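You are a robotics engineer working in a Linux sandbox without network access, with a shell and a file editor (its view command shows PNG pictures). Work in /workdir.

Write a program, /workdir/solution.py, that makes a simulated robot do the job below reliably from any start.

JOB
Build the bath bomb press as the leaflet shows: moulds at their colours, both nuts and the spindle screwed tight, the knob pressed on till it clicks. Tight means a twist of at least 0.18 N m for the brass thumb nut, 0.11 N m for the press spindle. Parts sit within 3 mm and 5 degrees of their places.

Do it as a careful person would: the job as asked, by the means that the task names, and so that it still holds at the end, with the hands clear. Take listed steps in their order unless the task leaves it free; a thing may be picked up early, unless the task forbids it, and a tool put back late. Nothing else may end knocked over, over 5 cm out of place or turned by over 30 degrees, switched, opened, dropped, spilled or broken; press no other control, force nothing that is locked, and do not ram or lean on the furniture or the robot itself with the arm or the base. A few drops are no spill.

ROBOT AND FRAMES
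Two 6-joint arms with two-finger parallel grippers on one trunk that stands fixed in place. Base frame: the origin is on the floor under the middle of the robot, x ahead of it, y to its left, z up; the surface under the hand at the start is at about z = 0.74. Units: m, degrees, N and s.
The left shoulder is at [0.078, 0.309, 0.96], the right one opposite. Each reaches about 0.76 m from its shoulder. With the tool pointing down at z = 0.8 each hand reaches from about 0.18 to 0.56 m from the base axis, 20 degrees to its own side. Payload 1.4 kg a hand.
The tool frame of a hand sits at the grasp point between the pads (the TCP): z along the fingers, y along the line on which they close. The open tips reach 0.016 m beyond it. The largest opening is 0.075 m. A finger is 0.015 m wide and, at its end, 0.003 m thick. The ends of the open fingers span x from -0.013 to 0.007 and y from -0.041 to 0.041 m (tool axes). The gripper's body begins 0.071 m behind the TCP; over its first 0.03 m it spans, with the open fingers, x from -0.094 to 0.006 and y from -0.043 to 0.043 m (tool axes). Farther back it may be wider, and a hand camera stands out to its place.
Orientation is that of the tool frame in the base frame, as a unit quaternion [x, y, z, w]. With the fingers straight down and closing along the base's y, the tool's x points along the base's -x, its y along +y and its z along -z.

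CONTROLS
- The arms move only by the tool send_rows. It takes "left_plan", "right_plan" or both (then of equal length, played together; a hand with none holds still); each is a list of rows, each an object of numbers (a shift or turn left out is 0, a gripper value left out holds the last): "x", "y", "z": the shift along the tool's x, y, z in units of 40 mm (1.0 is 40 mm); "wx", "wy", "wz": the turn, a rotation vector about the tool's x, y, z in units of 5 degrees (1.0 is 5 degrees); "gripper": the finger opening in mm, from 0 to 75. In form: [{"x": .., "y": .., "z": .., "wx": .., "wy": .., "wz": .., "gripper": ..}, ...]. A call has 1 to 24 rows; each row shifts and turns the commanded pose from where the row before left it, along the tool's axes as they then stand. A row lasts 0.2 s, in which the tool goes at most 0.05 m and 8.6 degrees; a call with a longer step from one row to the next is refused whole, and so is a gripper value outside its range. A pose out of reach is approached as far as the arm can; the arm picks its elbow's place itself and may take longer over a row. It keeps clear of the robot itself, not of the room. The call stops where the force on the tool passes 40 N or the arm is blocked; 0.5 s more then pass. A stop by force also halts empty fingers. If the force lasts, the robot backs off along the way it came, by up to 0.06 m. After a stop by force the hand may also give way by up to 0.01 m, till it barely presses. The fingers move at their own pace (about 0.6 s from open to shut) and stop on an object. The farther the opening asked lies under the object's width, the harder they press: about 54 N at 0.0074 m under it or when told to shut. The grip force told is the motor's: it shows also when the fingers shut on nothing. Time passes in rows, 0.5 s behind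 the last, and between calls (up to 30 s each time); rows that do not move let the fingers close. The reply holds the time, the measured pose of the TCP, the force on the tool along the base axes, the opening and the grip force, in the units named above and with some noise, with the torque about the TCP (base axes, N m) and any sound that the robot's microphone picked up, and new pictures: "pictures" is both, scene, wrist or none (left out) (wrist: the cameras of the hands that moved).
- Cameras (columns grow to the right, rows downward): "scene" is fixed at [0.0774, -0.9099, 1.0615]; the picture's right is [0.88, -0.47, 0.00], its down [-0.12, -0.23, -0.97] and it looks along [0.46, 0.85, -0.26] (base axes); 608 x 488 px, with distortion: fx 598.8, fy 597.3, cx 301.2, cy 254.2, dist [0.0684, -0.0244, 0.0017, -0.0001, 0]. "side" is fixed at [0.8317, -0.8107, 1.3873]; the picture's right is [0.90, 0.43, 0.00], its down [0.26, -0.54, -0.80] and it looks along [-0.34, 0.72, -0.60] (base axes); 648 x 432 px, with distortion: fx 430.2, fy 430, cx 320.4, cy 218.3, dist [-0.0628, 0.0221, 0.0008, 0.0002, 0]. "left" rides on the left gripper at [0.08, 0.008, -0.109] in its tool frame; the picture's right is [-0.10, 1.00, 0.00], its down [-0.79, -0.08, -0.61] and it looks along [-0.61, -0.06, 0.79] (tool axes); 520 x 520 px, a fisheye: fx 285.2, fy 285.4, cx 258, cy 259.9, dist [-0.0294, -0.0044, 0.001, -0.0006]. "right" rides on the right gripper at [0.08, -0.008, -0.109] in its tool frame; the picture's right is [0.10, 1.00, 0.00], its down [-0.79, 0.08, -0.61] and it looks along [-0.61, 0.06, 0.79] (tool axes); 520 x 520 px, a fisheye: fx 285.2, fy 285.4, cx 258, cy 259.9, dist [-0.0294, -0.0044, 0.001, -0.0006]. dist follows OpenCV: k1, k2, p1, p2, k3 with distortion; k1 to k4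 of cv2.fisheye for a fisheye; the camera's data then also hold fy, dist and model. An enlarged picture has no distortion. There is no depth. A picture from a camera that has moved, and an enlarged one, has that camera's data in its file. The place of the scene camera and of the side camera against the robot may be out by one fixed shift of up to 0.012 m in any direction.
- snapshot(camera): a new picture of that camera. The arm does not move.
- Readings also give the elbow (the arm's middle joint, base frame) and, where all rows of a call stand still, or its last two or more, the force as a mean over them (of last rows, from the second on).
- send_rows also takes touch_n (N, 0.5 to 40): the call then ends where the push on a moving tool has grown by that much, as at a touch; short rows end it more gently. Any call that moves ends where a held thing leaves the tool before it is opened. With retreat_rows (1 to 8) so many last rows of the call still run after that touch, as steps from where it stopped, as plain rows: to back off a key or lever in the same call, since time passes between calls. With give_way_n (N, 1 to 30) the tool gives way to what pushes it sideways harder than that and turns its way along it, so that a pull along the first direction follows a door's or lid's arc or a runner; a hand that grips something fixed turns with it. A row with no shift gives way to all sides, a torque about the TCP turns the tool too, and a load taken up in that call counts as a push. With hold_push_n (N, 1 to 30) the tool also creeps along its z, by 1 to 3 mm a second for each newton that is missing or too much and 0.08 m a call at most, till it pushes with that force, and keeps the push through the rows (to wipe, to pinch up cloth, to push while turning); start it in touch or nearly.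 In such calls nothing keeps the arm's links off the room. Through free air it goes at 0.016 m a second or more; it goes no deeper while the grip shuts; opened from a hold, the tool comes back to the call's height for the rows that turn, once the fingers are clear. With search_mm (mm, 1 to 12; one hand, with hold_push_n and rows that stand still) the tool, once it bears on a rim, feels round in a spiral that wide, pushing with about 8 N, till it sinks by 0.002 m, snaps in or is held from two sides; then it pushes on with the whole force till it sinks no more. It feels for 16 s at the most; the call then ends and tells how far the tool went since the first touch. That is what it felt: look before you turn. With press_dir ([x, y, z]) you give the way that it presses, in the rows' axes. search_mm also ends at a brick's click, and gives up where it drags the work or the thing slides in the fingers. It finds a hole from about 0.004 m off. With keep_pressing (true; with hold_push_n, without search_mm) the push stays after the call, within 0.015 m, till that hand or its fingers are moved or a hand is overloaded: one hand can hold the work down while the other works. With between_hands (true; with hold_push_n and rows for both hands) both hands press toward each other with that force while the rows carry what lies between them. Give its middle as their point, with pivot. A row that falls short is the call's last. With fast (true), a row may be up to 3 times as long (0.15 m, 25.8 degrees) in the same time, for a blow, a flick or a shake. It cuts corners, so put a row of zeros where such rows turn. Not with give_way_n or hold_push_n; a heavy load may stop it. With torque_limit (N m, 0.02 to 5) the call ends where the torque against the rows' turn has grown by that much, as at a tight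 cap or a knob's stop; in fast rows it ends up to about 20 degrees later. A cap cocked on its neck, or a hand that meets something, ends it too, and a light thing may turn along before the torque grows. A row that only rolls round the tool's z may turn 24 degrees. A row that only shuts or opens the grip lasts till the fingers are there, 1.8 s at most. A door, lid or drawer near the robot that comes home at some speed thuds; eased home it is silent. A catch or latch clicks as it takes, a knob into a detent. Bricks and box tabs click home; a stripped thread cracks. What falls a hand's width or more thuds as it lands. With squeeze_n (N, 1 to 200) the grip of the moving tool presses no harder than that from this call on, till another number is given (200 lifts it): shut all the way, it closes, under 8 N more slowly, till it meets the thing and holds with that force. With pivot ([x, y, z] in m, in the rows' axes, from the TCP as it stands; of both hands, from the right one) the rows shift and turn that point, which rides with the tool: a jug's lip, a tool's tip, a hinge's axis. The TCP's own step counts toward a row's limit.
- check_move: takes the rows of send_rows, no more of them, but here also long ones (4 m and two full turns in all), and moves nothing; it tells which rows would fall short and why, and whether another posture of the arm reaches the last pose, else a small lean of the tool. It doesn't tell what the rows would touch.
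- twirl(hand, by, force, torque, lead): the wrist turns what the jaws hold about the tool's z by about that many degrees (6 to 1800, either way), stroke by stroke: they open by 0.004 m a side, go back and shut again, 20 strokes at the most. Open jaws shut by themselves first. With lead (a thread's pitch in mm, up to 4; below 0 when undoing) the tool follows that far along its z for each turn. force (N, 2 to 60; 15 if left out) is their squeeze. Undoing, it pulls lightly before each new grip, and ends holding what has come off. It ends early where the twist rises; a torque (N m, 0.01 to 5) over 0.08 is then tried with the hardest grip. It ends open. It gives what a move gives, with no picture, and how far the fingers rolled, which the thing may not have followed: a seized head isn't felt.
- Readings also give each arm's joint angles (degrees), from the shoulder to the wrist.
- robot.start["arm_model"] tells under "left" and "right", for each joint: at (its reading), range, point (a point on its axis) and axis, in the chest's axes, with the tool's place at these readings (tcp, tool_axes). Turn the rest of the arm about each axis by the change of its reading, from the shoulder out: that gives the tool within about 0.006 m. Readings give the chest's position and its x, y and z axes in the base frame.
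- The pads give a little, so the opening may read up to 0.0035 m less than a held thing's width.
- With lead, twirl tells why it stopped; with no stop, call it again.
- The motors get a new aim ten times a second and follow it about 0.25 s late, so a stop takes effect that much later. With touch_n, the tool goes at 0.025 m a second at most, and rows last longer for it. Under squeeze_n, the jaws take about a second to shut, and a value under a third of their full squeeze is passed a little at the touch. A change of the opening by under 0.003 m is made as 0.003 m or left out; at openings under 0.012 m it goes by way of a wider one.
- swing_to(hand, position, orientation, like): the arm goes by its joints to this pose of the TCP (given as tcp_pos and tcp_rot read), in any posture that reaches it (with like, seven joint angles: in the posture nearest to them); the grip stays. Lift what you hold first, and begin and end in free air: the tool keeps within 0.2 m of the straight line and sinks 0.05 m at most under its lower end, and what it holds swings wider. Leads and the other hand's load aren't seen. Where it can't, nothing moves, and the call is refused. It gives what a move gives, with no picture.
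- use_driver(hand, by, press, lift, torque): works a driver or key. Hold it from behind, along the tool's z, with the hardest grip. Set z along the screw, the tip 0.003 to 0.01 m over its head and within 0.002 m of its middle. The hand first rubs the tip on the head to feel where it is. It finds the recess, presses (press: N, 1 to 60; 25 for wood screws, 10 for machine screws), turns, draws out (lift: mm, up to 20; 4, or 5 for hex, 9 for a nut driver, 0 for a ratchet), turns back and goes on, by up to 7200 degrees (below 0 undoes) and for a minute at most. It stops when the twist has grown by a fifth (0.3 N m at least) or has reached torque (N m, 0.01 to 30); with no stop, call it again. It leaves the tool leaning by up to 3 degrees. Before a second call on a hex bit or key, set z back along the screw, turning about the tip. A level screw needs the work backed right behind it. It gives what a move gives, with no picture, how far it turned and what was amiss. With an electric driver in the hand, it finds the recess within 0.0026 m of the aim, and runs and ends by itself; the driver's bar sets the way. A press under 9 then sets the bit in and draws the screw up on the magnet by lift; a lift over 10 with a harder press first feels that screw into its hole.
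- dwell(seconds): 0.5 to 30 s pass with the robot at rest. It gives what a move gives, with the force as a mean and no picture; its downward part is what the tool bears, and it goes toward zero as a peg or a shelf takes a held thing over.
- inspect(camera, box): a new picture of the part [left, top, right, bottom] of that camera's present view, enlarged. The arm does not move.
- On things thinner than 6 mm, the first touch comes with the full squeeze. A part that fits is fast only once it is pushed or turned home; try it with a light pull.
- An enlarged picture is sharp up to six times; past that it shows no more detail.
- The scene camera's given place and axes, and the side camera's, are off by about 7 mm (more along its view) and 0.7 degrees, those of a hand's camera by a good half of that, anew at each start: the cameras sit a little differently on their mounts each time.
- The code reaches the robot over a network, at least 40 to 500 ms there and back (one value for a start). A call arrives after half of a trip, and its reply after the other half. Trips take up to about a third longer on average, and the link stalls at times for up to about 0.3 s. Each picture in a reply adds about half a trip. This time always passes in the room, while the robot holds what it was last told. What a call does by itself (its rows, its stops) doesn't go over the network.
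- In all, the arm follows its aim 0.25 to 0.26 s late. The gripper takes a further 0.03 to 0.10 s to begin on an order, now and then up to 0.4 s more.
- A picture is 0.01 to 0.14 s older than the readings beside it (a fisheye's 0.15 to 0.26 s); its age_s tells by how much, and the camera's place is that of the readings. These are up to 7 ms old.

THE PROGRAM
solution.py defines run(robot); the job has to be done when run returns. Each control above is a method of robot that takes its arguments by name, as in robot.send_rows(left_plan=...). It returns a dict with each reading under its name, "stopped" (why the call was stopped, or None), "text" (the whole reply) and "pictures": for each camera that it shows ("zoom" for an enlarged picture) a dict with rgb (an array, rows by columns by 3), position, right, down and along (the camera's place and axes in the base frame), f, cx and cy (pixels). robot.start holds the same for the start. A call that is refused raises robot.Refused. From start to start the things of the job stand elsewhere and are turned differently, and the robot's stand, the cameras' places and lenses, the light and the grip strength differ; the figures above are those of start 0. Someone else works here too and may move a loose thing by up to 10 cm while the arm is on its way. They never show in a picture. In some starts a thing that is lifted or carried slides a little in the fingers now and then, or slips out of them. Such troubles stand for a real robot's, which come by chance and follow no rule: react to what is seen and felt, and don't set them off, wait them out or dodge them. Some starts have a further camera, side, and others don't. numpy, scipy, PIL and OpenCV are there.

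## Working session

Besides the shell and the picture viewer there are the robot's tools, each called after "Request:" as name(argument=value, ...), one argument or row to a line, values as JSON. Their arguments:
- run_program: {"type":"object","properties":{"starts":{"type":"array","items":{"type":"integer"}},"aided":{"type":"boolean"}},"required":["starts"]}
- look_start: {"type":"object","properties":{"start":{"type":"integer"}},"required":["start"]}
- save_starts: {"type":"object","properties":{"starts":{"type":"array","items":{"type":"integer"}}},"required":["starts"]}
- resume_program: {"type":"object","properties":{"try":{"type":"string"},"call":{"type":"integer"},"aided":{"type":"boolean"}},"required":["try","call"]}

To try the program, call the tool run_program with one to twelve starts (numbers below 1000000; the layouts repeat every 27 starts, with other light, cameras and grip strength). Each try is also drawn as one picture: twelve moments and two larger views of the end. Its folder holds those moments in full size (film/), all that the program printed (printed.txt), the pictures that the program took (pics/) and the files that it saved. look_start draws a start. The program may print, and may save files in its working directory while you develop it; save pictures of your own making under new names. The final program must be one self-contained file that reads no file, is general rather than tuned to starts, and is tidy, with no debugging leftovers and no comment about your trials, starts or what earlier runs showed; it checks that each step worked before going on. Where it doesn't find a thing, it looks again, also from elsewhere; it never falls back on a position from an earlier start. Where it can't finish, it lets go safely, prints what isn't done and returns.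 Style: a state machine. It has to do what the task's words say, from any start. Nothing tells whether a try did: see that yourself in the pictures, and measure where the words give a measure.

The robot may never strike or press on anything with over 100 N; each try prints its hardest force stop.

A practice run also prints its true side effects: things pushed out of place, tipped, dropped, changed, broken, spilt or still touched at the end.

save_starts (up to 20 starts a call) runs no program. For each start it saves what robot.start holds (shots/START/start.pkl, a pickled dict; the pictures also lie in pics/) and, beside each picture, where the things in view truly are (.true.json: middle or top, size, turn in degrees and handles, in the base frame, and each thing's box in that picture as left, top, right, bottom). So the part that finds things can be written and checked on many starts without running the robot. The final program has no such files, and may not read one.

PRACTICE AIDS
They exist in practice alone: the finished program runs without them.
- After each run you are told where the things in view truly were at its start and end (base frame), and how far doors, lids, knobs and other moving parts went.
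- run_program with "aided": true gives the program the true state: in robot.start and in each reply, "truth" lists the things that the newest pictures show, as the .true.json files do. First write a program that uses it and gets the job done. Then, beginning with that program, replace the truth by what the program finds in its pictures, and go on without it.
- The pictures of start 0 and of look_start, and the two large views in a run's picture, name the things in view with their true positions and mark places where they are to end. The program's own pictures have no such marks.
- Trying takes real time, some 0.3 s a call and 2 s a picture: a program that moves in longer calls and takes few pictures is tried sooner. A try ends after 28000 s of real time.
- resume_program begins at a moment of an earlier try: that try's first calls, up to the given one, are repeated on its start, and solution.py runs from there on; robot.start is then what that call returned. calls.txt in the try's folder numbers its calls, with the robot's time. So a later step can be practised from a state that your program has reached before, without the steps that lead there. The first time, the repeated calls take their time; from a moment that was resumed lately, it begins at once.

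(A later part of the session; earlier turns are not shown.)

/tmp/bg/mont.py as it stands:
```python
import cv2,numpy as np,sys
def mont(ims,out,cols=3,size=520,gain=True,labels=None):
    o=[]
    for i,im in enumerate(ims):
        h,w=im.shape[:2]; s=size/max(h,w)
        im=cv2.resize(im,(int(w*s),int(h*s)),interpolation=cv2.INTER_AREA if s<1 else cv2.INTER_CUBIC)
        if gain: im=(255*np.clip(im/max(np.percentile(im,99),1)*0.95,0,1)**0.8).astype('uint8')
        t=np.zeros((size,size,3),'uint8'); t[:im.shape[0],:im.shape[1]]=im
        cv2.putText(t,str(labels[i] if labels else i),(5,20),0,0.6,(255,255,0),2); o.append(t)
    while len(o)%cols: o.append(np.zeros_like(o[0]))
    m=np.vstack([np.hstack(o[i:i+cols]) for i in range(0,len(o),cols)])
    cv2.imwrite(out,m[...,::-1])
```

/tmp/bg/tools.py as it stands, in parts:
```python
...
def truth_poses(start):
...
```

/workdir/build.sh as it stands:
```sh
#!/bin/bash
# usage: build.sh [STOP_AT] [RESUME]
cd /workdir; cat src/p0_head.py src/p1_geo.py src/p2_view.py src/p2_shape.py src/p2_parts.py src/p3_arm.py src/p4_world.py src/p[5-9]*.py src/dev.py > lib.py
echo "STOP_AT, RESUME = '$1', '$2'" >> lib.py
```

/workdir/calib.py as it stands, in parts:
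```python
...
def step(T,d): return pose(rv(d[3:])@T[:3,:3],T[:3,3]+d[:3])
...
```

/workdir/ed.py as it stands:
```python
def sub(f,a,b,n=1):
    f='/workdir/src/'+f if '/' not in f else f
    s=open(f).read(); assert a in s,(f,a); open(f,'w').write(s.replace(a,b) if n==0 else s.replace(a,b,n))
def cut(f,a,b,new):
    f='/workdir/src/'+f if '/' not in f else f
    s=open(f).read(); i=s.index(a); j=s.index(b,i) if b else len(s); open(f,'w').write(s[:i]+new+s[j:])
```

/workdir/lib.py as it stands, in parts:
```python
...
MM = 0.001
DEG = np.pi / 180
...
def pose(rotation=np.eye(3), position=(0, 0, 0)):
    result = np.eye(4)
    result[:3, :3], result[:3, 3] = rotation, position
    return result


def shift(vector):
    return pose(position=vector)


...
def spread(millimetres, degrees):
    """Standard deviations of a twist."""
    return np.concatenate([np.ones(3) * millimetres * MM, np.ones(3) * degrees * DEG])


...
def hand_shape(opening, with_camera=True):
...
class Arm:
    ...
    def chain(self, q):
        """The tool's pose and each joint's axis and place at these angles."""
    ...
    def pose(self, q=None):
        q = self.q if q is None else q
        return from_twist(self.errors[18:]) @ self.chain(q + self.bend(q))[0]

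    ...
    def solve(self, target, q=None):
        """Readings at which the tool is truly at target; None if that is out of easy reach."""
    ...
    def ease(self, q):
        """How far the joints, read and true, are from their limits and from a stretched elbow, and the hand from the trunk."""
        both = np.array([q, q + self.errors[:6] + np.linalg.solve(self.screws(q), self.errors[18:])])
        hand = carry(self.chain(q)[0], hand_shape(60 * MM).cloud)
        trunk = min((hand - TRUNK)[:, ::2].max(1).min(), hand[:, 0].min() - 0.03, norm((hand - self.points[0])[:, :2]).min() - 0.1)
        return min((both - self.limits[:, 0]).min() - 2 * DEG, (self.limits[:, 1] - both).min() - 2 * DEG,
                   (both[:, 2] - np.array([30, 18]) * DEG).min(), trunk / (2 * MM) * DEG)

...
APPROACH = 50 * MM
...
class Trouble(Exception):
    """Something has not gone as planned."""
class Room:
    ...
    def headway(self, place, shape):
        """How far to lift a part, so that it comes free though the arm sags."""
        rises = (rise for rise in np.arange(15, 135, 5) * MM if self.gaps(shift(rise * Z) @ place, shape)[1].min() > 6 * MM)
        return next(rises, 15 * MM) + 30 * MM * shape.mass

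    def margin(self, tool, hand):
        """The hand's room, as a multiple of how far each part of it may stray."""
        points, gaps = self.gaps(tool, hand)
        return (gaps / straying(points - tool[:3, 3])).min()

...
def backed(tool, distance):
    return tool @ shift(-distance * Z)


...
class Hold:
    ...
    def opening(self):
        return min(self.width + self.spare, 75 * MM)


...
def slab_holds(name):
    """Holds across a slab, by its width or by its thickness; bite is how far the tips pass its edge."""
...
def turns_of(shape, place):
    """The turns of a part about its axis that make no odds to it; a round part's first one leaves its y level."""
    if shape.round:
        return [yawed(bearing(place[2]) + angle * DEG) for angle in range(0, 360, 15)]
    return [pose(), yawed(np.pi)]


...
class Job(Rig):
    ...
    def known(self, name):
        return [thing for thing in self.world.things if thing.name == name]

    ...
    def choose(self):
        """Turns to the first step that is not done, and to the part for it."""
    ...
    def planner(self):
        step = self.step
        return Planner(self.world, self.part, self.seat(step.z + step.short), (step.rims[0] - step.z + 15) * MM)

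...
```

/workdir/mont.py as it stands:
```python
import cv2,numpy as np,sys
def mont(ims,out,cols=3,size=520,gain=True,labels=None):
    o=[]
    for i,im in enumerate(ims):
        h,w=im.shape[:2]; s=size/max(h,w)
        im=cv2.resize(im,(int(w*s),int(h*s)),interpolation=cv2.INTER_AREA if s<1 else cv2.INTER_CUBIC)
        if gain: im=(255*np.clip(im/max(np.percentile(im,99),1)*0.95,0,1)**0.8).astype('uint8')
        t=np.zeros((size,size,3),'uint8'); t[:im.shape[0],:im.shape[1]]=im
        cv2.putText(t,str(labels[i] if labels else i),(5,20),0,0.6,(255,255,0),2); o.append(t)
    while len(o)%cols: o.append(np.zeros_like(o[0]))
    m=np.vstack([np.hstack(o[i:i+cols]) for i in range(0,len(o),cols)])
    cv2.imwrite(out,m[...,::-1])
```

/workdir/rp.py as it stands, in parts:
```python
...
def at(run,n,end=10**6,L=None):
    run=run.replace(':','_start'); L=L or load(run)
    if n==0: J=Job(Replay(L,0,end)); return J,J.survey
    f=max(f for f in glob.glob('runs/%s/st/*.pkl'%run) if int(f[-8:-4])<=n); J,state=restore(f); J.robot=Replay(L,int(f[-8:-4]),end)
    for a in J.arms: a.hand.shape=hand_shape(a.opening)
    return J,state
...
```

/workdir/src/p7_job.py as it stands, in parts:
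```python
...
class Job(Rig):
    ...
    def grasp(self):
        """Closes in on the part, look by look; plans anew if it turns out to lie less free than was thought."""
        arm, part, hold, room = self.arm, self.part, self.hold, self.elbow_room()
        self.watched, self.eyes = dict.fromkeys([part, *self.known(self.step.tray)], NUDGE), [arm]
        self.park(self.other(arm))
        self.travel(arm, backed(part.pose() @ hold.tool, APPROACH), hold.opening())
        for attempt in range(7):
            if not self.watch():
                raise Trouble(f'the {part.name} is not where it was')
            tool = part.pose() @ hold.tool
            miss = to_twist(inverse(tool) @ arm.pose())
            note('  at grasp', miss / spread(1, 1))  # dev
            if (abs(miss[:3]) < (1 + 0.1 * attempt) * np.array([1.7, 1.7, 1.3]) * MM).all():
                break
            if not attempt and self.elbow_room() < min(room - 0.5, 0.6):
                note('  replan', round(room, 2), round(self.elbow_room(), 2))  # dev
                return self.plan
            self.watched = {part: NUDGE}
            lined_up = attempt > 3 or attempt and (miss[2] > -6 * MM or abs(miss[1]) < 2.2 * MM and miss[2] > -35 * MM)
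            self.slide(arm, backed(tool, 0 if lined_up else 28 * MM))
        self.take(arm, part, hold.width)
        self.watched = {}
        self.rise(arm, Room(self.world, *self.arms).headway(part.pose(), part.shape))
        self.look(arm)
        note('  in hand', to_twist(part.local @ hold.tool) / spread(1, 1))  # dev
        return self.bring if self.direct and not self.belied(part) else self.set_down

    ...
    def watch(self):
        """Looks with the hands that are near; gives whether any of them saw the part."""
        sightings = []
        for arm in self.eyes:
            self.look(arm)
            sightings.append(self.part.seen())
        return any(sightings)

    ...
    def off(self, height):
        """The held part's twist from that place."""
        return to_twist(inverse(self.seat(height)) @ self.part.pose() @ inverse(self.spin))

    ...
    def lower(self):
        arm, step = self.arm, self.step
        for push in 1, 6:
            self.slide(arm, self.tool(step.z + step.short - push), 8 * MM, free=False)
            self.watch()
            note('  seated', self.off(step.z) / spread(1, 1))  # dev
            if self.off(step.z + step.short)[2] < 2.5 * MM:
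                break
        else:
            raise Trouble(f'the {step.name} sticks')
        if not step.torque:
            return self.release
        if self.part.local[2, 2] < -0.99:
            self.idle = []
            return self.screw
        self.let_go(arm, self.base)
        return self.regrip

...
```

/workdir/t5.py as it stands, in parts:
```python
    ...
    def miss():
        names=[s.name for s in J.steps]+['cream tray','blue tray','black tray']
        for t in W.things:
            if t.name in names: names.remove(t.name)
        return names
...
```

```bash
cd /workdir; cat > e1.py <<'E'
from ed import *
sub('src/p7_job.py','''            if self.off(step.z + step.short)[2] < 2.5 * MM:
                break
        else:
            raise Trouble(f'the {step.name} sticks')
''','''            left = self.off(step.z + step.short)[2]
            if left < 3 * MM:
                break
        if left > 8 * MM:
            raise Trouble(f'the {step.name} sticks')
''')
E
./py e1.py; grep -n "bar" runs/023_start56/notes.txt | head -3; awk '/== plan bar/{p=1} p' runs/023_start56/notes.txt | cut -c1-150 | head -60; cat t30a.out t30b.out; awk '/== plan bar/{p=1} p' runs/022_start29/notes.txt | cut -c1-150 | head -24
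```

```text
25:  18   22   found bar 0.9 [ 652.56 -152.01  754.25] [-0.    0.07  1.  ]
540: 343  493     look r bar:0.41 plate:0.98 blue :0.59
542: 345  495     look r bar:0.36 plate:0.98
 400  558 == plan bar right
 400  558   plan right False -0.81 0.68 [ 0.   -0.5  -0.87] [ 652.2  -152.66  755.24] [-0.    0.07  1.  ]
 400  558 == grasp bar right
 400  558   route left 0.97 0.0
 401  567   route right 0.887 -0.3
 403  571   shifted blue tray [ 1.75  2.47  0.31 -0.33  0.03 -0.29] 0.55 0.71
 403  571     look r bar:0.93 blue :0.71
 403  571   at grasp [ -2.86  -2.64 -52.76   0.79  -0.39  -0.25]
 405  573     look r bar:0.95
 405  573   at grasp [ -0.84   0.81 -28.54  -0.22   0.07   0.14]
 407  575   shifted bar [ 2.06 -1.55 -0.37  0.06 -0.05  0.14] 0.47 0.92
 407  575     look r bar:0.92
 407  575   at grasp [-1.9  -1.83 -4.36  0.28  0.14 -0.06]
 409  576     look r bar:0.93
 409  576   at grasp [-1.61 -2.13 -3.97  0.27  0.16 -0.05]
 411  579 TROUBLE the right hand is held up
 411  579 == recover bar right
 414  582   shifted bar [ 1.7   2.52  0.93 -0.03 -1.03  0.61] 0.68 0.89
 414  582     look r bar:0.89
 414  582 == choose bar right
 414  582   sits [ 352.89 -158.52 -107.13] [ 373.22 -157.11  -88.16] 4.2
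 414  582 == plan bar right
 414  582   plan right False -0.7 0.68 [ 0.   -0.5  -0.87] [ 656.12 -150.92  755.8 ] [-0.02  0.07  1.  ]
 414  582 == grasp bar right
 414  582   route right 0.821 -0.4
 416  590   shifted blue tray [ 2.85  0.44  0.38 -0.21 -0.03  0.63] 0.54 0.73
 416  590     look r bar:0.98 blue :0.73
 416  590   at grasp [ -0.47  -0.48 -49.58   0.52   0.28   0.2 ]
 418  592   shifted bar [ 0.1  -3.48 -0.25  0.04  0.07 -0.26] 0.72 0.95
 418  592     look r bar:0.95
 418  592   at grasp [ -3.68  -3.07 -32.13   0.41  -0.41  -0.28]
 420  593   shifted bar [-0.72  0.84 -0.76  0.06  0.02  0.23] 0.85 0.95
 420  593     look r bar:0.95
 420  593   at grasp [  2.15   1.02 -25.38  -0.19   0.61   0.32]
 422  595   shifted bar [ 6.76 -1.22 -0.91  0.04 -0.03  0.98] 0.15 0.9
 422  595     look r bar:0.90
 422  595   at grasp [-1.46  1.29 -8.78  0.26  0.51  0.83]
 424  597   shifted bar [ 4.35  0.42  0.48 -0.07 -0.14  0.75] 0.18 0.91
 424  597     look r bar:0.91
 424  597   at grasp [-0.93  0.43 -7.    0.15  0.19  0.44]
 426  600 TROUBLE the right hand is held up
 426  600 == recover bar right
 429  602   shifted bar [ 5.32  0.37  1.29 -0.14 -0.09  1.  ] 0.21 0.95
 429  602     look r bar:0.95
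 429  602 == choose bar right
 429  602   sits [ 362.22 -159.99 -107.05] [ 395.44 -157.34  -88.59] 4.0
 429  602 == plan bar right
 429  602   plan right False -0.87 0.68 [ 0.   -0.5  -0.87] [ 671.91 -151.58  755.53] [-0.02  0.07  1.  ]
 429  602 == grasp bar right
 429  602   route right 0.821 -1.6
 431  609   shifted blue tray [10.16 -3.49  0.37 -0.06 -0.03  3.03] 0.26 0.65
 431  609     look r bar:0.94 blue :0.65
 431  609   at grasp [  0.6    0.84 -50.56   0.32   0.14   0.12]
 433  611   shifted bar [-0.1  -2.52 -0.56  0.11  0.04 -0.19] 0.77 0.95
 433  611     look r bar:0.95
 433  611   at grasp [ -2.36  -2.58 -31.16   0.61   0.19  -0.22]
 435  612     look r bar:0.91
 435  612   at grasp [ -0.11  -0.4  -27.86  -0.14  -0.12   0.02]
 437  614     look r bar:0.89
 437  614   at grasp [-0.95 -3.46 -3.65  0.38 -0.3   0.11]
 389  642 == plan bar right
 389  642   plan right False -0.6 0.52 [ 0.16  0.42 -0.89] [ 649.26 -150.46  755.67] [-0.01  0.07  1.  ]
 389  642 == grasp bar right
 389  642   route left 0.97 0.0
 390  650   route right 0.885 -0.8
 393  657   shifted bar [ 2.09 -0.89  0.36 -0.04 -0.2  -0.4 ] 0.74 0.95
 393  657     look r bar:0.95
 393  657   at grasp [ -3.53   0.8  -51.15  -0.31  -0.45  -0.24]
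 395  660   shifted bar [-0.69  3.42  0.01  0.05 -0.19  0.35] 0.75 0.94
 395  660     look r bar:0.94
 395  660   at grasp [ -2.35  -0.61 -29.06   0.46  -0.41   0.24]
 397  664 TROUBLE the right hand is held up
 397  664 == recover bar right
 400  667   shifted bar [ 6.25 -0.55 -0.49 -0.04 -0.15  0.63] 0.12 0.96
 400  667     look r bar:0.96
 400  667 == choose bar right
 400  667   sits [ 347.16 -102.52 -108.61] [388.33 -98.63 -88.11] 4.3
 400  667 == plan bar right
 400  667   plan right False -1.09 0.72 [ 0.14 -0.57 -0.81] [ 656.58 -148.47  755.23] [-0.01  0.07  1.  ]
 400  667 == grasp bar right
 400  667   route right 0.829 0.0
 403  682     look r bar:0.91
 403  682   at grasp [ -0.52  -5.07 -52.6    0.29   0.16  -0.23]
 405  685   shifted bar [-0.02 -1.5  -0.17  0.03 -0.08 -0.2 ] 0.86 0.95
```

```bash
cd /workdir; cat ov.py; ./py ov.py 023:56 403 409; cat t30a.out t30b.out
```

```text
import sys,cv2,glob
from mont import mont
ims=[];lab=[]
for a in sys.argv[1:]:
    if '_' in a or ':' in a: run=a if '_' in a else a.replace(':','_start'); continue
    F=sorted(glob.glob(f'/workdir/runs/{run}/ov/*.jpg')); f=min(F,key=lambda f:abs(int(f[-8:-4])-int(a))); ims.append(cv2.imread(f)[...,::-1]); lab.append(run[9:]+':'+f[-8:-4])
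n=len(ims); mont(ims,'/workdir/v/a.png',3 if n>4 or n==3 else 2,620 if n>4 or n==3 else 780,gain=False,labels=lab)
```

View /workdir/v/a.png

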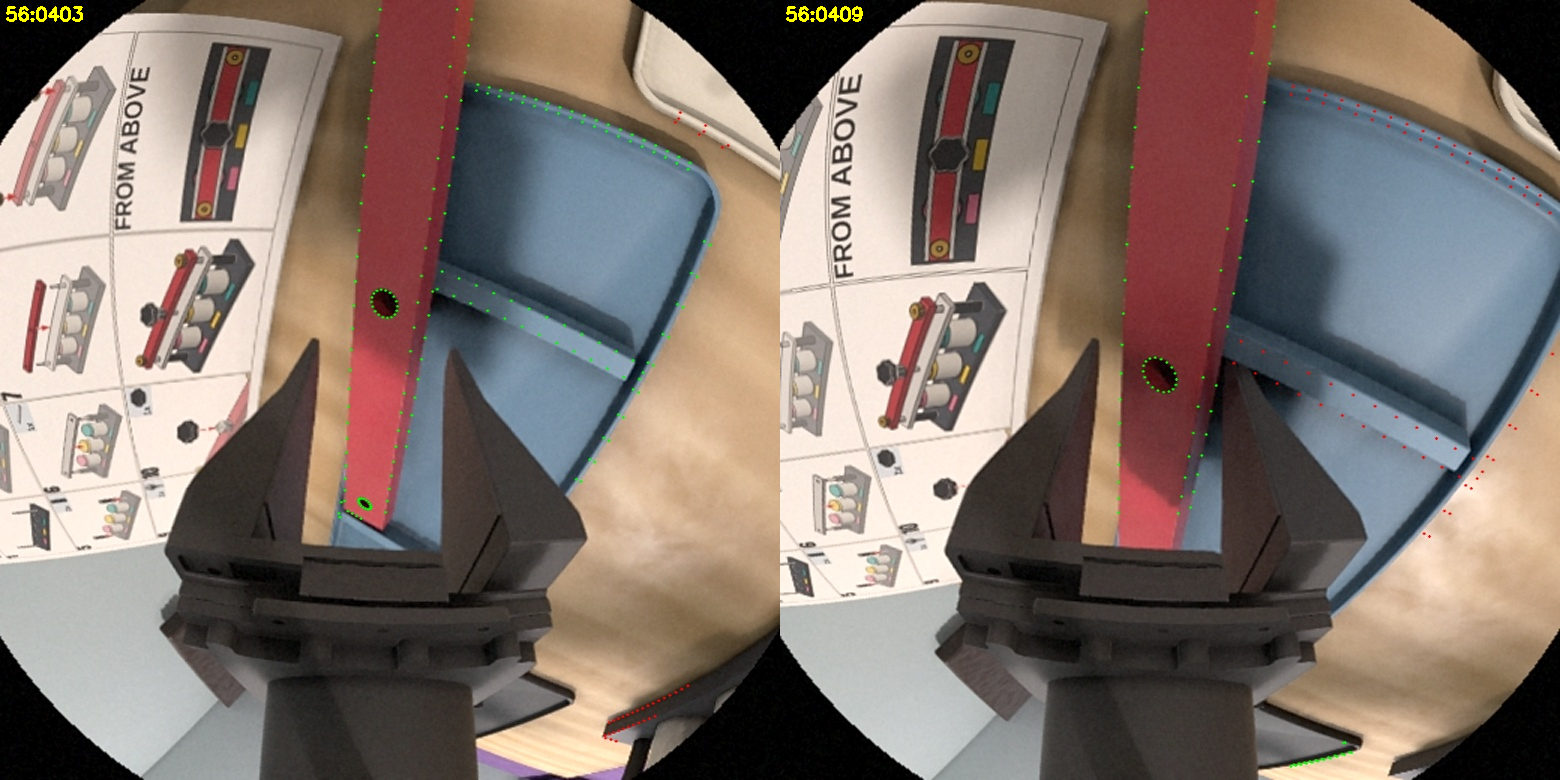

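```bash
cd /workdir; cat t30a.out t30b.out; ./build.sh; cat > t51.py <<'E'
from rp import *
import sys
run,n=sys.argv[1].rsplit(':',1); J,state=at(run,int(n)); lib.note=lambda *a:None
if J.part is None: J.choose()
P=J.planner(); place=J.part.pose(); rise=P.room.headway(place,P.shape); print(place.round(3),rise,[(t.pose()[:3,3]) /MM for t in J.known('blue tray')],J.right.errors[:6]/DEG,J.right.errors[18:]/spread(1,1))
res=[]
middle = itertools.product([0], range(-30, 21, 10), range(-40, 41, 5), (13, 9, 7, 5))
aside = itertools.product((-32, -18, 18, 32), (-30, -10, 10), range(-40, 41, 10), (11, 7))
names=list(itertools.product((0,90),list(itertools.chain(middle,aside))))
for nm,hold in zip(names,slab_holds(J.part.name)):
    for arm in J.arms:
        for spin in turns_of(P.shape,place):
            tool=place@spin@hold.tool
            if tool[2,2]>-0.3: continue
            q=None;w=[]
            for each in (tool,backed(tool,APPROACH),shift(rise*Z)@tool):
                q=arm.solve(each,q)
                if q is None: break
                w.append((arm.ease(q)/DEG-3)/4)
            else:
                m=P.room.margin(tool,hand_shape(hold.opening())); res.append((min(min(w),m),min(w),m,hold.cost,arm.side,nm,spin[0,0]))
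for r in sorted(res,key=lambda r:-r[0])[:25]: print(np.round(r[:4],2),*r[4:])
E
./py t51.py 023:56:400
```

```text
[[ 1.   -0.02 -0.01  0.29]
 [ 0.02  1.   -0.01  0.  ]
 [ 0.01  0.01  1.    0.82]
 [ 0.    0.    0.    1.  ]] 0.0758 [array([599.25, -79.37, 743.2 ])] [-0.28  0.26 -0.28  1.74  0.17  1.29] [ 3.08 -5.91 -5.19 -0.06 -0.94  0.31]
[2.75 6.68 2.75 1.22] right (0, (32, 10, 0, 7)) -0.9999999999987266
[2.67 4.52 2.67 1.22] left (0, (-32, 10, 0, 11)) 1.0
[2.64 4.33 2.64 1.22] left (0, (-32, 10, 0, 7)) 1.0
[2.6  6.88 2.6  1.22] right (0, (32, 10, 0, 11)) -0.9999999999987266
[2.38 6.46 2.38 1.42] left (0, (-32, 10, 10, 11)) 1.0
[2.36 5.54 2.36 1.22] left (0, (32, 10, 0, 7)) 1.0
[2.3  6.49 2.3  1.42] left (0, (-32, 10, 10, 7)) 1.0
[2.18 4.36 2.18 1.42] right (0, (32, 10, 10, 7)) -0.9999999999987266
[2.06 2.06 2.49 1.42] left (0, (-32, 10, -10, 11)) 1.0
[2.02 6.33 2.02 1.42] left (0, (32, 10, 10, 7)) 1.0
[2.02 5.61 2.02 1.42] right (0, (32, 10, -10, 7)) -0.9999999999987266
[1.99 5.66 1.99 1.22] right (0, (-32, 10, 0, 11)) -0.9999999999987266
[1.98 5.74 1.98 1.22] left (0, (32, 10, 0, 11)) 1.0
[1.94 5.46 1.94 1.22] right (0, (-32, 10, 0, 7)) -0.9999999999987266
[1.93 5.51 1.93 1.42] right (0, (-32, 10, -10, 11)) -0.9999999999987266
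[1.89 3.23 1.89 1.42] right (0, (-32, 10, 10, 11)) -0.9999999999987266
[1.88 5.43 1.88 1.42] right (0, (-32, 10, -10, 7)) -0.9999999999987266
[1.86 3.02 1.86 1.42] right (0, (-32, 10, 10, 7)) -0.9999999999987266
[1.85 1.85 2.49 1.42] left (0, (-32, 10, -10, 7)) 1.0
[1.81 3.19 1.81 1.42] left (0, (32, 10, -10, 7)) 1.0
[1.79 4.38 1.79 1.62] left (0, (-32, 10, 20, 7)) 1.0
[1.77 3.65 1.77 1.62] right (0, (-32, 10, -20, 7)) -0.9999999999987266
[1.77 3.54 1.77 1.62] right (0, (-32, 10, -20, 11)) -0.9999999999987266
[1.76 5.67 1.76 1.42] right (0, (32, 10, -10, 11)) -0.9999999999987266
[1.73 4.57 1.73 1.42] right (0, (32, 10, 10, 11)) -0.9999999999987266
```

```bash
cd /workdir; sed -i 's/^if J.part is None: J.choose()/state=go(J,state,lambda J,s:s.__name__=="plan")/' t51.py; ./py t51.py 023:56:400;  cat t30a.out t30b.out; ps aux | grep t30 | head
```

```text
[[ 1.   -0.07 -0.    0.65]
 [ 0.07  0.99  0.07 -0.15]
 [-0.   -0.07  1.    0.76]
 [ 0.    0.    0.    1.  ]] 0.0358 [array([599.26, -79.37, 743.21])] [-0.28  0.26 -0.28  1.75  0.17  1.29] [ 3.08 -5.91 -5.19 -0.06 -0.94  0.31]
[0.07 4.55 0.07 1.66] right (0, (32, -10, 30, 7)) 1.0
[0.03 5.8  0.03 1.18] right (0, (0, 0, -35, 7)) -0.9999999999987266
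[0.01 0.86 0.01 1.48] right (0, (0, 10, -25, 5)) -0.9999999999987266
[-0.11  5.73 -0.11  1.62] right (0, (0, -10, -40, 5)) -0.9999999999987266
[-0.12  6.25 -0.12  1.86] right (0, (-32, -10, 40, 7)) 1.0
[-0.13  2.34 -0.13  0.68] right (0, (0, 0, -30, 9)) -0.9999999999987266
[-0.18  7.84 -0.18  2.13] right (90, (0, 0, 40, 5)) -0.9999999999987266
[-0.19  3.37 -0.19  1.82] right (0, (-32, 10, -30, 7)) -0.9999999999987266
[-0.21  7.64 -0.21  1.28] right (0, (0, 10, -35, 7)) -0.9999999999987266
[-0.21  0.14 -0.21  1.48] right (0, (0, 10, -25, 13)) -0.9999999999987266
[-0.22  4.88 -0.22  1.38] right (0, (18, -10, 30, 7)) 1.0
[-0.22  2.76 -0.22  1.58] right (0, (0, 20, -25, 5)) -0.9999999999987266
[-0.23  1.2  -0.23  1.48] right (0, (0, 10, 25, 5)) 1.0
[-0.25  1.93 -0.25  1.68] right (0, (0, 20, 30, 5)) 1.0
[-0.27  6.07 -0.27  1.66] right (0, (-32, -10, 30, 7)) 1.0
[-0.27  2.64 -0.27  1.38] right (0, (0, 0, 25, 5)) 1.0
[-0.28  7.77 -0.28  1.68] right (0, (0, 10, -35, 5)) -0.9999999999987266
[-0.28  7.82 -0.28  1.33] right (90, (0, 0, 40, 9)) -0.9999999999987266
[-0.28  8.59 -0.28  2.07] right (90, (0, -10, 40, 5)) -0.9999999999987266
[-0.28  8.29 -0.28  1.68] right (0, (0, 0, -40, 5)) -0.9999999999987266
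[-0.3   3.48 -0.3   1.22] right (0, (0, -30, 30, 7)) 1.0
[-0.3   3.8  -0.3   1.54] right (0, (-18, 10, 30, 11)) 1.0
[-0.31  5.12 -0.31  0.72] right (0, (0, -20, 30, 9)) 1.0
[-0.31  4.17 -0.31  1.82] right (0, (-32, 10, 30, 11)) 1.0
[-0.32  6.24 -0.32  1.68] right (0, (0, 20, -30, 5)) -0.9999999999987266
agent     9630  0.0  0.0   4320  2616 ?        S    21:12   0:00 grep t30
```

```bash
cd /workdir; cat > e1.py <<'E'
from ed import *
sub('src/p5_plan.py','''range(-40, 41, 10), (11, 7))''','''range(-40, 41, 5), (11, 7, 5))''')
E
./py e1.py; ./build.sh; sed -i 's/range(-40, 41, 10), (11, 7))/range(-40, 41, 5), (11, 7, 5))/' t51.py; ./py t51.py 023:56:400 | head -16; ./py -c "
from rp import *
print([(k,p[:3,3]/MM,p[:3,2]) for k,p in truth_poses(56) if k in('bar','plate','base')])
J,_=at('023:56',18); print([(t.name,t.pose()[:3,3]/MM) for t in J.world.things if t.name in('bar','plate','base','blue tray')])
"; cat t30a.out t30b.out
```

```text
[[ 1.   -0.07 -0.    0.65]
 [ 0.07  0.99  0.07 -0.15]
 [-0.   -0.07  1.    0.76]
 [ 0.    0.    0.    1.  ]] 0.0358 [array([599.26, -79.37, 743.21])] [-0.28  0.26 -0.28  1.75  0.17  1.29] [ 3.08 -5.91 -5.19 -0.06 -0.94  0.31]
[0.92 3.08 0.92 1.96] right (0, (-32, -10, 25, 5)) 1.0
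[0.47 2.96 0.47 1.56] right (0, (-32, -10, 25, 7)) 1.0
[0.41 2.67 0.41 2.12] right (0, (-32, 10, 25, 5)) 1.0
[0.36 2.43 0.36 2.12] right (0, (32, 10, -25, 5)) -0.9999999999987266
[0.16 6.07 0.16 2.06] right (0, (-32, -10, 30, 5)) 1.0
[0.07 4.55 0.07 1.66] right (0, (32, -10, 30, 7)) 1.0
[0.03 5.8  0.03 1.18] right (0, (0, 0, -35, 7)) -0.9999999999987266
[0.01 0.86 0.01 1.48] right (0, (0, 10, -25, 5)) -0.9999999999987266
[0.01 2.14 0.01 1.28] right (0, (18, -10, 25, 11)) 1.0
[-0.02  2.92 -0.02  2.26] right (0, (-32, -30, 30, 5)) 1.0
[-0.03  2.57 -0.03  1.72] right (0, (-32, 10, 25, 7)) 1.0
[-0.03  1.77 -0.03  1.56] right (0, (32, -10, 25, 11)) 1.0
[('base', array([495.5, -70. , 759. ]), array([0., 0., 1.])), ('bar', array([ 668., -147.,  744.]), array([0., 0., 1.])), ('plate', array([590., -70., 756.]), array([0., 0., 1.]))]
[('base', array([478.7 , -73.94, 759.  ])), ('bar', array([ 652.56, -152.01,  754.25])), ('plate', array([573.38, -73.94, 755.  ])), ('blue tray', array([601.84, -73.68, 741.61]))]
023:68 157s G [-0.77 -0.7   0.  ] [np.float64(1.7), np.float64(9.1)] [] base 0.00 [0 0 0]; bar 0.90 [ 1 -1 -2]; knob 0.94 [ 500 -535  739]; cream t 0.72 [ 520 -370  741]; black t 0.57 [544 247 742]; blue tr 0.56 [617 -70 742]; spindle 0.79 [ 562 -436  746]
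020:51 167s G [1.14 0.09 0.  ] [np.float64(-4.0), np.float64(1.8)] [] base 0.00 [0 0 0]; bar 0.87 [ 1 -1 -3]; knob 0.92 [ 456 -463  741]; cream t 0.76 [ 518 -370  738]; black t 0.63 [546 248 741]; blue tr 0.58 [617 -71 740]; spindle 0.74 [ 539 -457  745]
```

```bash
cd /workdir; cat > e1.py <<'E'
from ed import *
sub('src/p7_job.py','''        for attempt in range(7):
            if not self.watch():
                raise Trouble(f'the {part.name} is not where it was')
''','''        short = np.inf
        for attempt in range(7):
            if not self.watch():
                raise Trouble(f'the {part.name} is not where it was')
''')
sub('src/p7_job.py','''            if (abs(miss[:3]) < (1 + 0.1 * attempt) * np.array([1.7, 1.7, 1.3]) * MM).all():
                break
''','''            stalled, short = max(short - 0.8 * MM, 1.3 * MM) < -miss[2], -miss[2]
            if (abs(miss[:3]) < np.array([3.5, 3.5, 5] if stalled else [1.7, 1.7, 1.3]) * (1 + 0.1 * attempt) * MM).all():
                break
''')
E
./py e1.py; grep -n "TROUBLE\|found\|unsure\|lost" runs/023_start55/notes.txt | tail -n +22 | cut -c1-170; cat t30a.out t30b.out | cut -c1-100
```

```text
35:  18   24   unsure
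350: 220  323 TROUBLE the teal upper mould sticks
463: 292  422 TROUBLE the pink upper mould sticks
633: 408  598 TROUBLE a part has slipped out of the fingers
644: 413  604 TROUBLE the plate is not where it was
883: 589  892 TROUBLE the nut is not where it was
931: 622  947 TROUBLE a part has slipped out of the fingers
934: 625  950   lost nut [389.58   8.74 838.24]
941: 629  960   found nut 0.83 [385.66  -0.05 752.39] [-0.98 -0.18  0.  ]
942: 629  960   unsure
1111: 743 1160 TROUBLE a part has slipped out of the fingers
1114: 744 1160   lost spindle [ 563.19 -584.65  882.85]
1121: 749 1173   found spindle 0.6 [ 503.24 -463.54  755.48] [ 1.  -0.1  0. ]
1122: 749 1173   unsure
1127: 754 1194   unsure spindle 0.54 [ 575. -452.  752.] spindle 0.53 [ 563. -454.  745.] spindle 0.53 [ 550. -456.  746.]
1132: 758 1214   found spindle 0.7 [ 524.48 -676.74  787.75] [ 0.29 -0.65 -0.71]
1133: 758 1214   unsure
1138: 762 1232   unsure spindle 0.55 [ 500. -699.  789.] spindle 0.53 [ 500. -694.  788.] spindle 0.52 [ 513. -688.  787.]
1143: 766 1250   found spindle 0.67 [ 539.85 -516.56  755.09] [-0.02  1.    0.  ]
1144: 766 1250   unsure
1149: 772 1275   unsure spindle 0.55 [ 566. -472.  786.] spindle 0.55 [ 543. -479.  760.] spindle 0.51 [ 546. -484.  753.]
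1154: 776 1302   unsure spindle 0.60 [ 595. -516.  741.] spindle 0.59 [ 539. -493.  762.] spindle 0.55 [ 546. -455.  753.]
1159: 780 1327   found spindle 0.73 [ 551.79 -342.66  747.53] [-0.01  0.93  0.37]
1160: 780 1327   unsure
1165: 785 1353   found spindle 0.71 [ 535.53 -476.17  758.59] [ 0.98 -0.2  -0.05]
1166: 785 1353   unsure
1176: 787 1378 TROUBLE the spindle is not where it was
1179: 790 1381   lost spindle [ 535.53 -476.17  758.59]
1186: 795 1394   found spindle 0.73 [ 553.24 -281.84  794.15] [-0.   -0.64 -0.76]
1187: 795 1394   unsure
1192: 801 1422   found spindle 0.68 [ 580.65 -414.24  798.47] [-0.02 -0.06 -1.  ]
1193: 801 1422   unsure
1203: 804 1450 TROUBLE the spindle is not where it was
1206: 807 1453   lost spindle [ 580.65 -414.24  798.47]
1213: 812 1467   unsure spindle 0.57 [ 548. -465.  751.] spindle 0.57 [ 549. -464.  756.] spindle 0.56 [ 547. -465.  754.]
1218: 816 1488   found spindle 0.67 [ 507.64 -446.38  786.1 ] [-0.1  -0.72 -0.68]
1219: 816 1488   unsure
1224: 821 1510   found spindle 0.74 [ 561.71 -453.7   756.79] [ 0.05 -1.   -0.  ]
1225: 821 1510   unsure
1234: 824 1531 TROUBLE the spindle is not where it was
1237: 827 1534   lost spindle [ 561.71 -453.7   756.79]
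1244: 833 1549   found spindle 0.65 [ 553.85 -459.73  750.48] [ 0.59 -0.81 -0.  ]
1245: 833 1549   unsure
1254: 835 1564 TROUBLE the spindle is not where it was
1257: 838 1567   lost spindle [ 553.85 -459.73  750.48]
1264: 843 1581   unsure spindle 0.59 [ 564. -451.  745.] spindle 0.58 [ 542. -469.  753.] spindle 0.53 [ 557. -545.  762.]
1269: 847 1602   found spindle 0.69 [ 551.14 -341.51  744.94] [-0.02  0.93  0.38]
1270: 847 1602   unsure
1275: 852 1625   found spindle 0.65 [303.9    1.42 835.84] [-0.16  0.02  0.99]
1276: 852 1625   unsure
1283: 855 1651 TROUBLE the spindle is not where it was
1286: 858 1654   lost spindle [303.9    1.42 835.84]
1293: 863 1667   found spindle 0.73 [ 551.26 -468.78  737.87] [0.05 0.01 1.  ]
1294: 863 1667   unsure
1300: 869 1714   found spindle 0.61 [ 545.14 -464.48  753.7 ] [ 0.75 -0.66 -0.05]
1301: 869 1714   unsure
1310: 871 1737 TROUBLE the spindle is not where it was
1313: 874 1740   lost spindle [ 545.14 -464.48  753.7 ]
1320: 878 1749   unsure spindle 0.46 [ 462. -487.  758.] spindle 0.42 [ 549. -468.  752.] spindle 0.41 [ 589. -394.  791.]
1325: 882 1774   unsure spindle 0.52 [ 554. -458.  756.] spindle 0.46 [ 545. -344.  760.] spindle 0.42 [ 543. -466.  753.]
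1330: 886 1801   found spindle 0.67 [ 595.05 -515.    747.29] [-0.49  0.83  0.26]
1331: 886 1801   unsure
1336: 891 1829   unsure spindle 0.59 [294.   1. 839.] spindle 0.57 [293.  -1. 840.] spindle 0.55 [ 573. -454.  758.]
1341: 896 1859   unsure spindle 0.59 [ 541. -526.  755.] spindle 0.53 [ 518. -681.  789.] spindle 0.51 [ 550. -460.  752.]
1346: 900 1881   found spindle 0.62 [ 525.83 -675.84  789.35] [ 0.28 -0.65 -0.71]
1347: 900 1881   unsure
1352: 904 1905   unsure spindle 0.57 [ 511. -685.  792.] spindle 0.55 [ 512. -689.  787.] spindle 0.52 [ 512. -688.  786.]
1357: 908 1928   unsure spindle 0.52 [311.   6. 849.] spindle 0.46 [ 417. -137.  749.] spindle 0.28 [ 462. -330.  788.]
1362: 913 1956   found spindle 0.74 [ 782.53 -192.1   804.31] [ 0.04  0.18 -0.98]
1363: 913 1956   unsure
1366: 915 1974   found spindle 0.62 [ 812.8  -166.67  780.01] [-0.78  0.45 -0.42]
1367: 915 1974   unsure
1372: 915 1974 TROUBLE the spindle is out of reach
1379: 918 1982 TROUBLE the spindle is out of reach
1386: 919 1982 TROUBLE the spindle is out of reach
1393: 920 1982 TROUBLE the spindle is out of reach
023:68 157s G [-0.77 -0.7   0.  ] [np.float64(1.7), np.float64(9.1)] [] base 0.00 [0 0 0]; bar 0.90 
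020:51 167s G [1.14 0.09 0.  ] [np.float64(-4.0), np.float64(1.8)] [] base 0.00 [0 0 0]; bar 0.87 [ 
```

```bash
cd /workdir; cat src/p2_view.py; ./py ov.py 023:55 747 756 758 783 785 819
```

```text
# ---------------------------------------------------------------- pictures

GAMMA = 2.2
# Against the grey gripper: log red/green, log blue/green, their spreads, least and most log brightness.
PALETTE = {'pink': (0.61, 0.24, 0.12, 0.05, -9, 9), 'yellow': (0.17, -1.45, 0.06, 0.35, -9, 9),
           'teal': (-1.15, 0.02, 0.3, 0.06, -9, 9), 'red': (0.88, 0.04, 0.18, 0.09, -9, 9),
           'brass': (0.19, -1.0, 0.07, 0.22, -9, 9), 'blue': (-0.33, 0.19, 0.08, 0.05, -9, 9),
           'white': (0.0, -0.02, 0.04, 0.05, 0.55, 9), 'cream': (0.01, -0.1, 0.03, 0.03, 0.4, 9),
           'black': (-0.03, 0.02, 0.07, 0.09, -9, 0.7), 'steel': (-0.03, 0.0, 0.06, 0.04, 0.2, 9),
           'mirror': (0.03, -0.11, 0.06, 0.1, 0.1, 1.1)}
COLOURS = list(PALETTE)


class View:
    """A hand camera's picture with its lens; focus is the place that it was taken to search."""

    def __init__(self, picture):
        self.rgb, self.focus = picture['rgb'], None
        self.size = np.array(self.rgb.shape[1::-1])
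        self.focal = np.array([picture['f'], picture['fy']])
        self.centre = np.array([picture['cx'], picture['cy']])
        self.bends = [*picture['dist'][::-1], 1]
        self.light = cv2.GaussianBlur((self.rgb.astype('float32') + 6) ** GAMMA, (0, 0), 0.7)
        self.charts = {}

    def project(self, points):
        out = norm(points[..., :2]) + 1e-9
        angle = np.arctan2(out, points[..., 2])
        bent = angle * np.polyval(self.bends, np.minimum(angle ** 2, 2))
        return points[..., :2] * (bent / out)[..., None] * self.focal + self.centre

    def inside(self, pixels, margin=4):
        framed = ((pixels > margin) & (pixels < self.size - 1 - margin)).all(-1)
        return framed & (norm(pixels - self.centre) < self.focal[0] - margin)

    def sample(self, image, pixels):
        flat = pixels.astype('float32').reshape(len(pixels), -1, 2)
        found = cv2.remap(image, flat[..., 0], flat[..., 1], cv2.INTER_LINEAR, borderMode=cv2.BORDER_REPLICATE)
        return found.reshape(pixels.shape[:-1] + (-1,))

    def trace(self, placed, edges):
        """Pixels and normals of edge points, and how a twist of the thing moves them along the normals."""
        points = edges[:, :3]
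        pixels = self.project(carry(placed, points))
        moves = np.array([self.project(carry(placed, points + 1e-5 * axis)) - pixels for axis in np.eye(3)]) / 1e-5
        normals = unit(np.einsum('anb,na->nb', moves, edges[:, 3:]))[:, ::-1] * (-1, 1)
        slope = np.einsum('anb,nb->na', moves, normals)
        return pixels, normals, np.hstack([slope, np.cross(points, slope)])

    def nearest_edges(self, pixels, normals, reach):
        """How far along each normal the picture has an edge, and how strong that is."""
        steps = np.arange(-reach - 1.5, reach + 1.51, 0.5)
        beside = np.array([-1.5, 0, 1.5])[:, None] * (normals[:, None, None, ::-1] * (-1, 1))
        profile = self.sample(self.light, pixels[:, None, None] + steps[:, None, None] * normals[:, None, None] + beside).mean(2)
        rise = norm((profile[:, 4:] - profile[:, :-4]) * profile.mean(1, keepdims=True) ** (0.5 / GAMMA - 1)) / (4 * GAMMA)
        steps, middle = steps[3:-3], rise[:, 1:-1]
        peaks = (middle >= rise[:, :-2]) & (middle > rise[:, 2:]) & (middle > 0.25 * middle.max(1, keepdims=True))
        merit = peaks * np.sqrt(middle) * np.exp(-0.5 * (steps / (0.7 * reach + 0.5)) ** 2)
        best = merit.argmax(1)
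        before, top, after = (rise[np.arange(len(best)), best + k] for k in range(3))
        offsets = steps[best] + np.clip(0.25 * (before - after) / np.minimum(before - 2 * top + after, -1e-6), -0.5, 0.5)
        return offsets, top * peaks.any(1)

    def chart(self, blur):
        """Eight maps of edges by direction, then one map for each colour."""
        if blur not in self.charts:
            if not self.charts:
                self.charts[0] = np.concatenate([edge_maps(self.light), colour_maps(self.light)])
            self.charts[blur] = np.array([cv2.GaussianBlur(layer, (0, 0), blur) for layer in self.charts[0]])
            self.charts[blur][:8] *= np.sqrt(max(blur, 1))
        return self.charts[blur]

    def rate(self, placed, moves, edges, spots, colours, blur, free=None):
        """How well the picture shows a thing after each of these twists; only edges where free is set count."""
        normals = self.trace(placed, edges)[1]
        layers = np.concatenate([np.round(np.arctan2(normals[:, 1], normals[:, 0]) * 8 / np.pi).astype(int) % 8, 8 + colours])
        points, chart, rates = np.vstack([edges[:, :3], spots]).astype('float32'), self.chart(blur), []
        for batch in np.array_split(moves, 1 + len(moves) // 1000):
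            turned = placed[:3, :3] @ Rotation.from_rotvec(batch[:, 3:]).as_matrix()
            pixels = self.project(points @ turned.transpose(0, 2, 1) + carry(placed, batch[:, None, :3]))
            pixels = np.clip(pixels + 0.5, 0, self.size - 1).astype(int)
            found = chart[layers, pixels[..., 1], pixels[..., 0]]
            if free is not None:
                found[:, :len(edges)] *= free[pixels[..., 1], pixels[..., 0]][:, :len(edges)]
            rates.append(found[:, :len(edges)].mean(1) * (0.2 + (found[:, len(edges):].mean(1) if len(spots) else 0.8)))
        return np.concatenate(rates)


def edge_maps(light):
    level = light ** (0.5 / GAMMA)
    across, down = cv2.Sobel(level, cv2.CV_32F, 1, 0) / 8, cv2.Sobel(level, cv2.CV_32F, 0, 1) / 8
    rises = np.array([norm(across * np.cos(a) + down * np.sin(a)) for a in np.arange(8) * np.pi / 8], 'float32')
    rises = np.maximum(rises - np.roll(rises, 4, 0), 0)
    return rises / (rises + 0.4)


def colour_maps(light):
    logs = np.log(light) / GAMMA
    logs -= np.median(logs[395:500:3, 200:330:3], axis=(0, 1))
    red, blue, level = logs[..., 0] - logs[..., 1], logs[..., 2] - logs[..., 1], logs.mean(2)
    return np.array([np.clip(0.5 + 3 * np.minimum(level - least, most - level), 0, 1)
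                     / (1 + ((((red - r) / dr) ** 2 + ((blue - b) / db) ** 2) / 7) ** 2)
                     for r, b, dr, db, least, most in PALETTE.values()])
```

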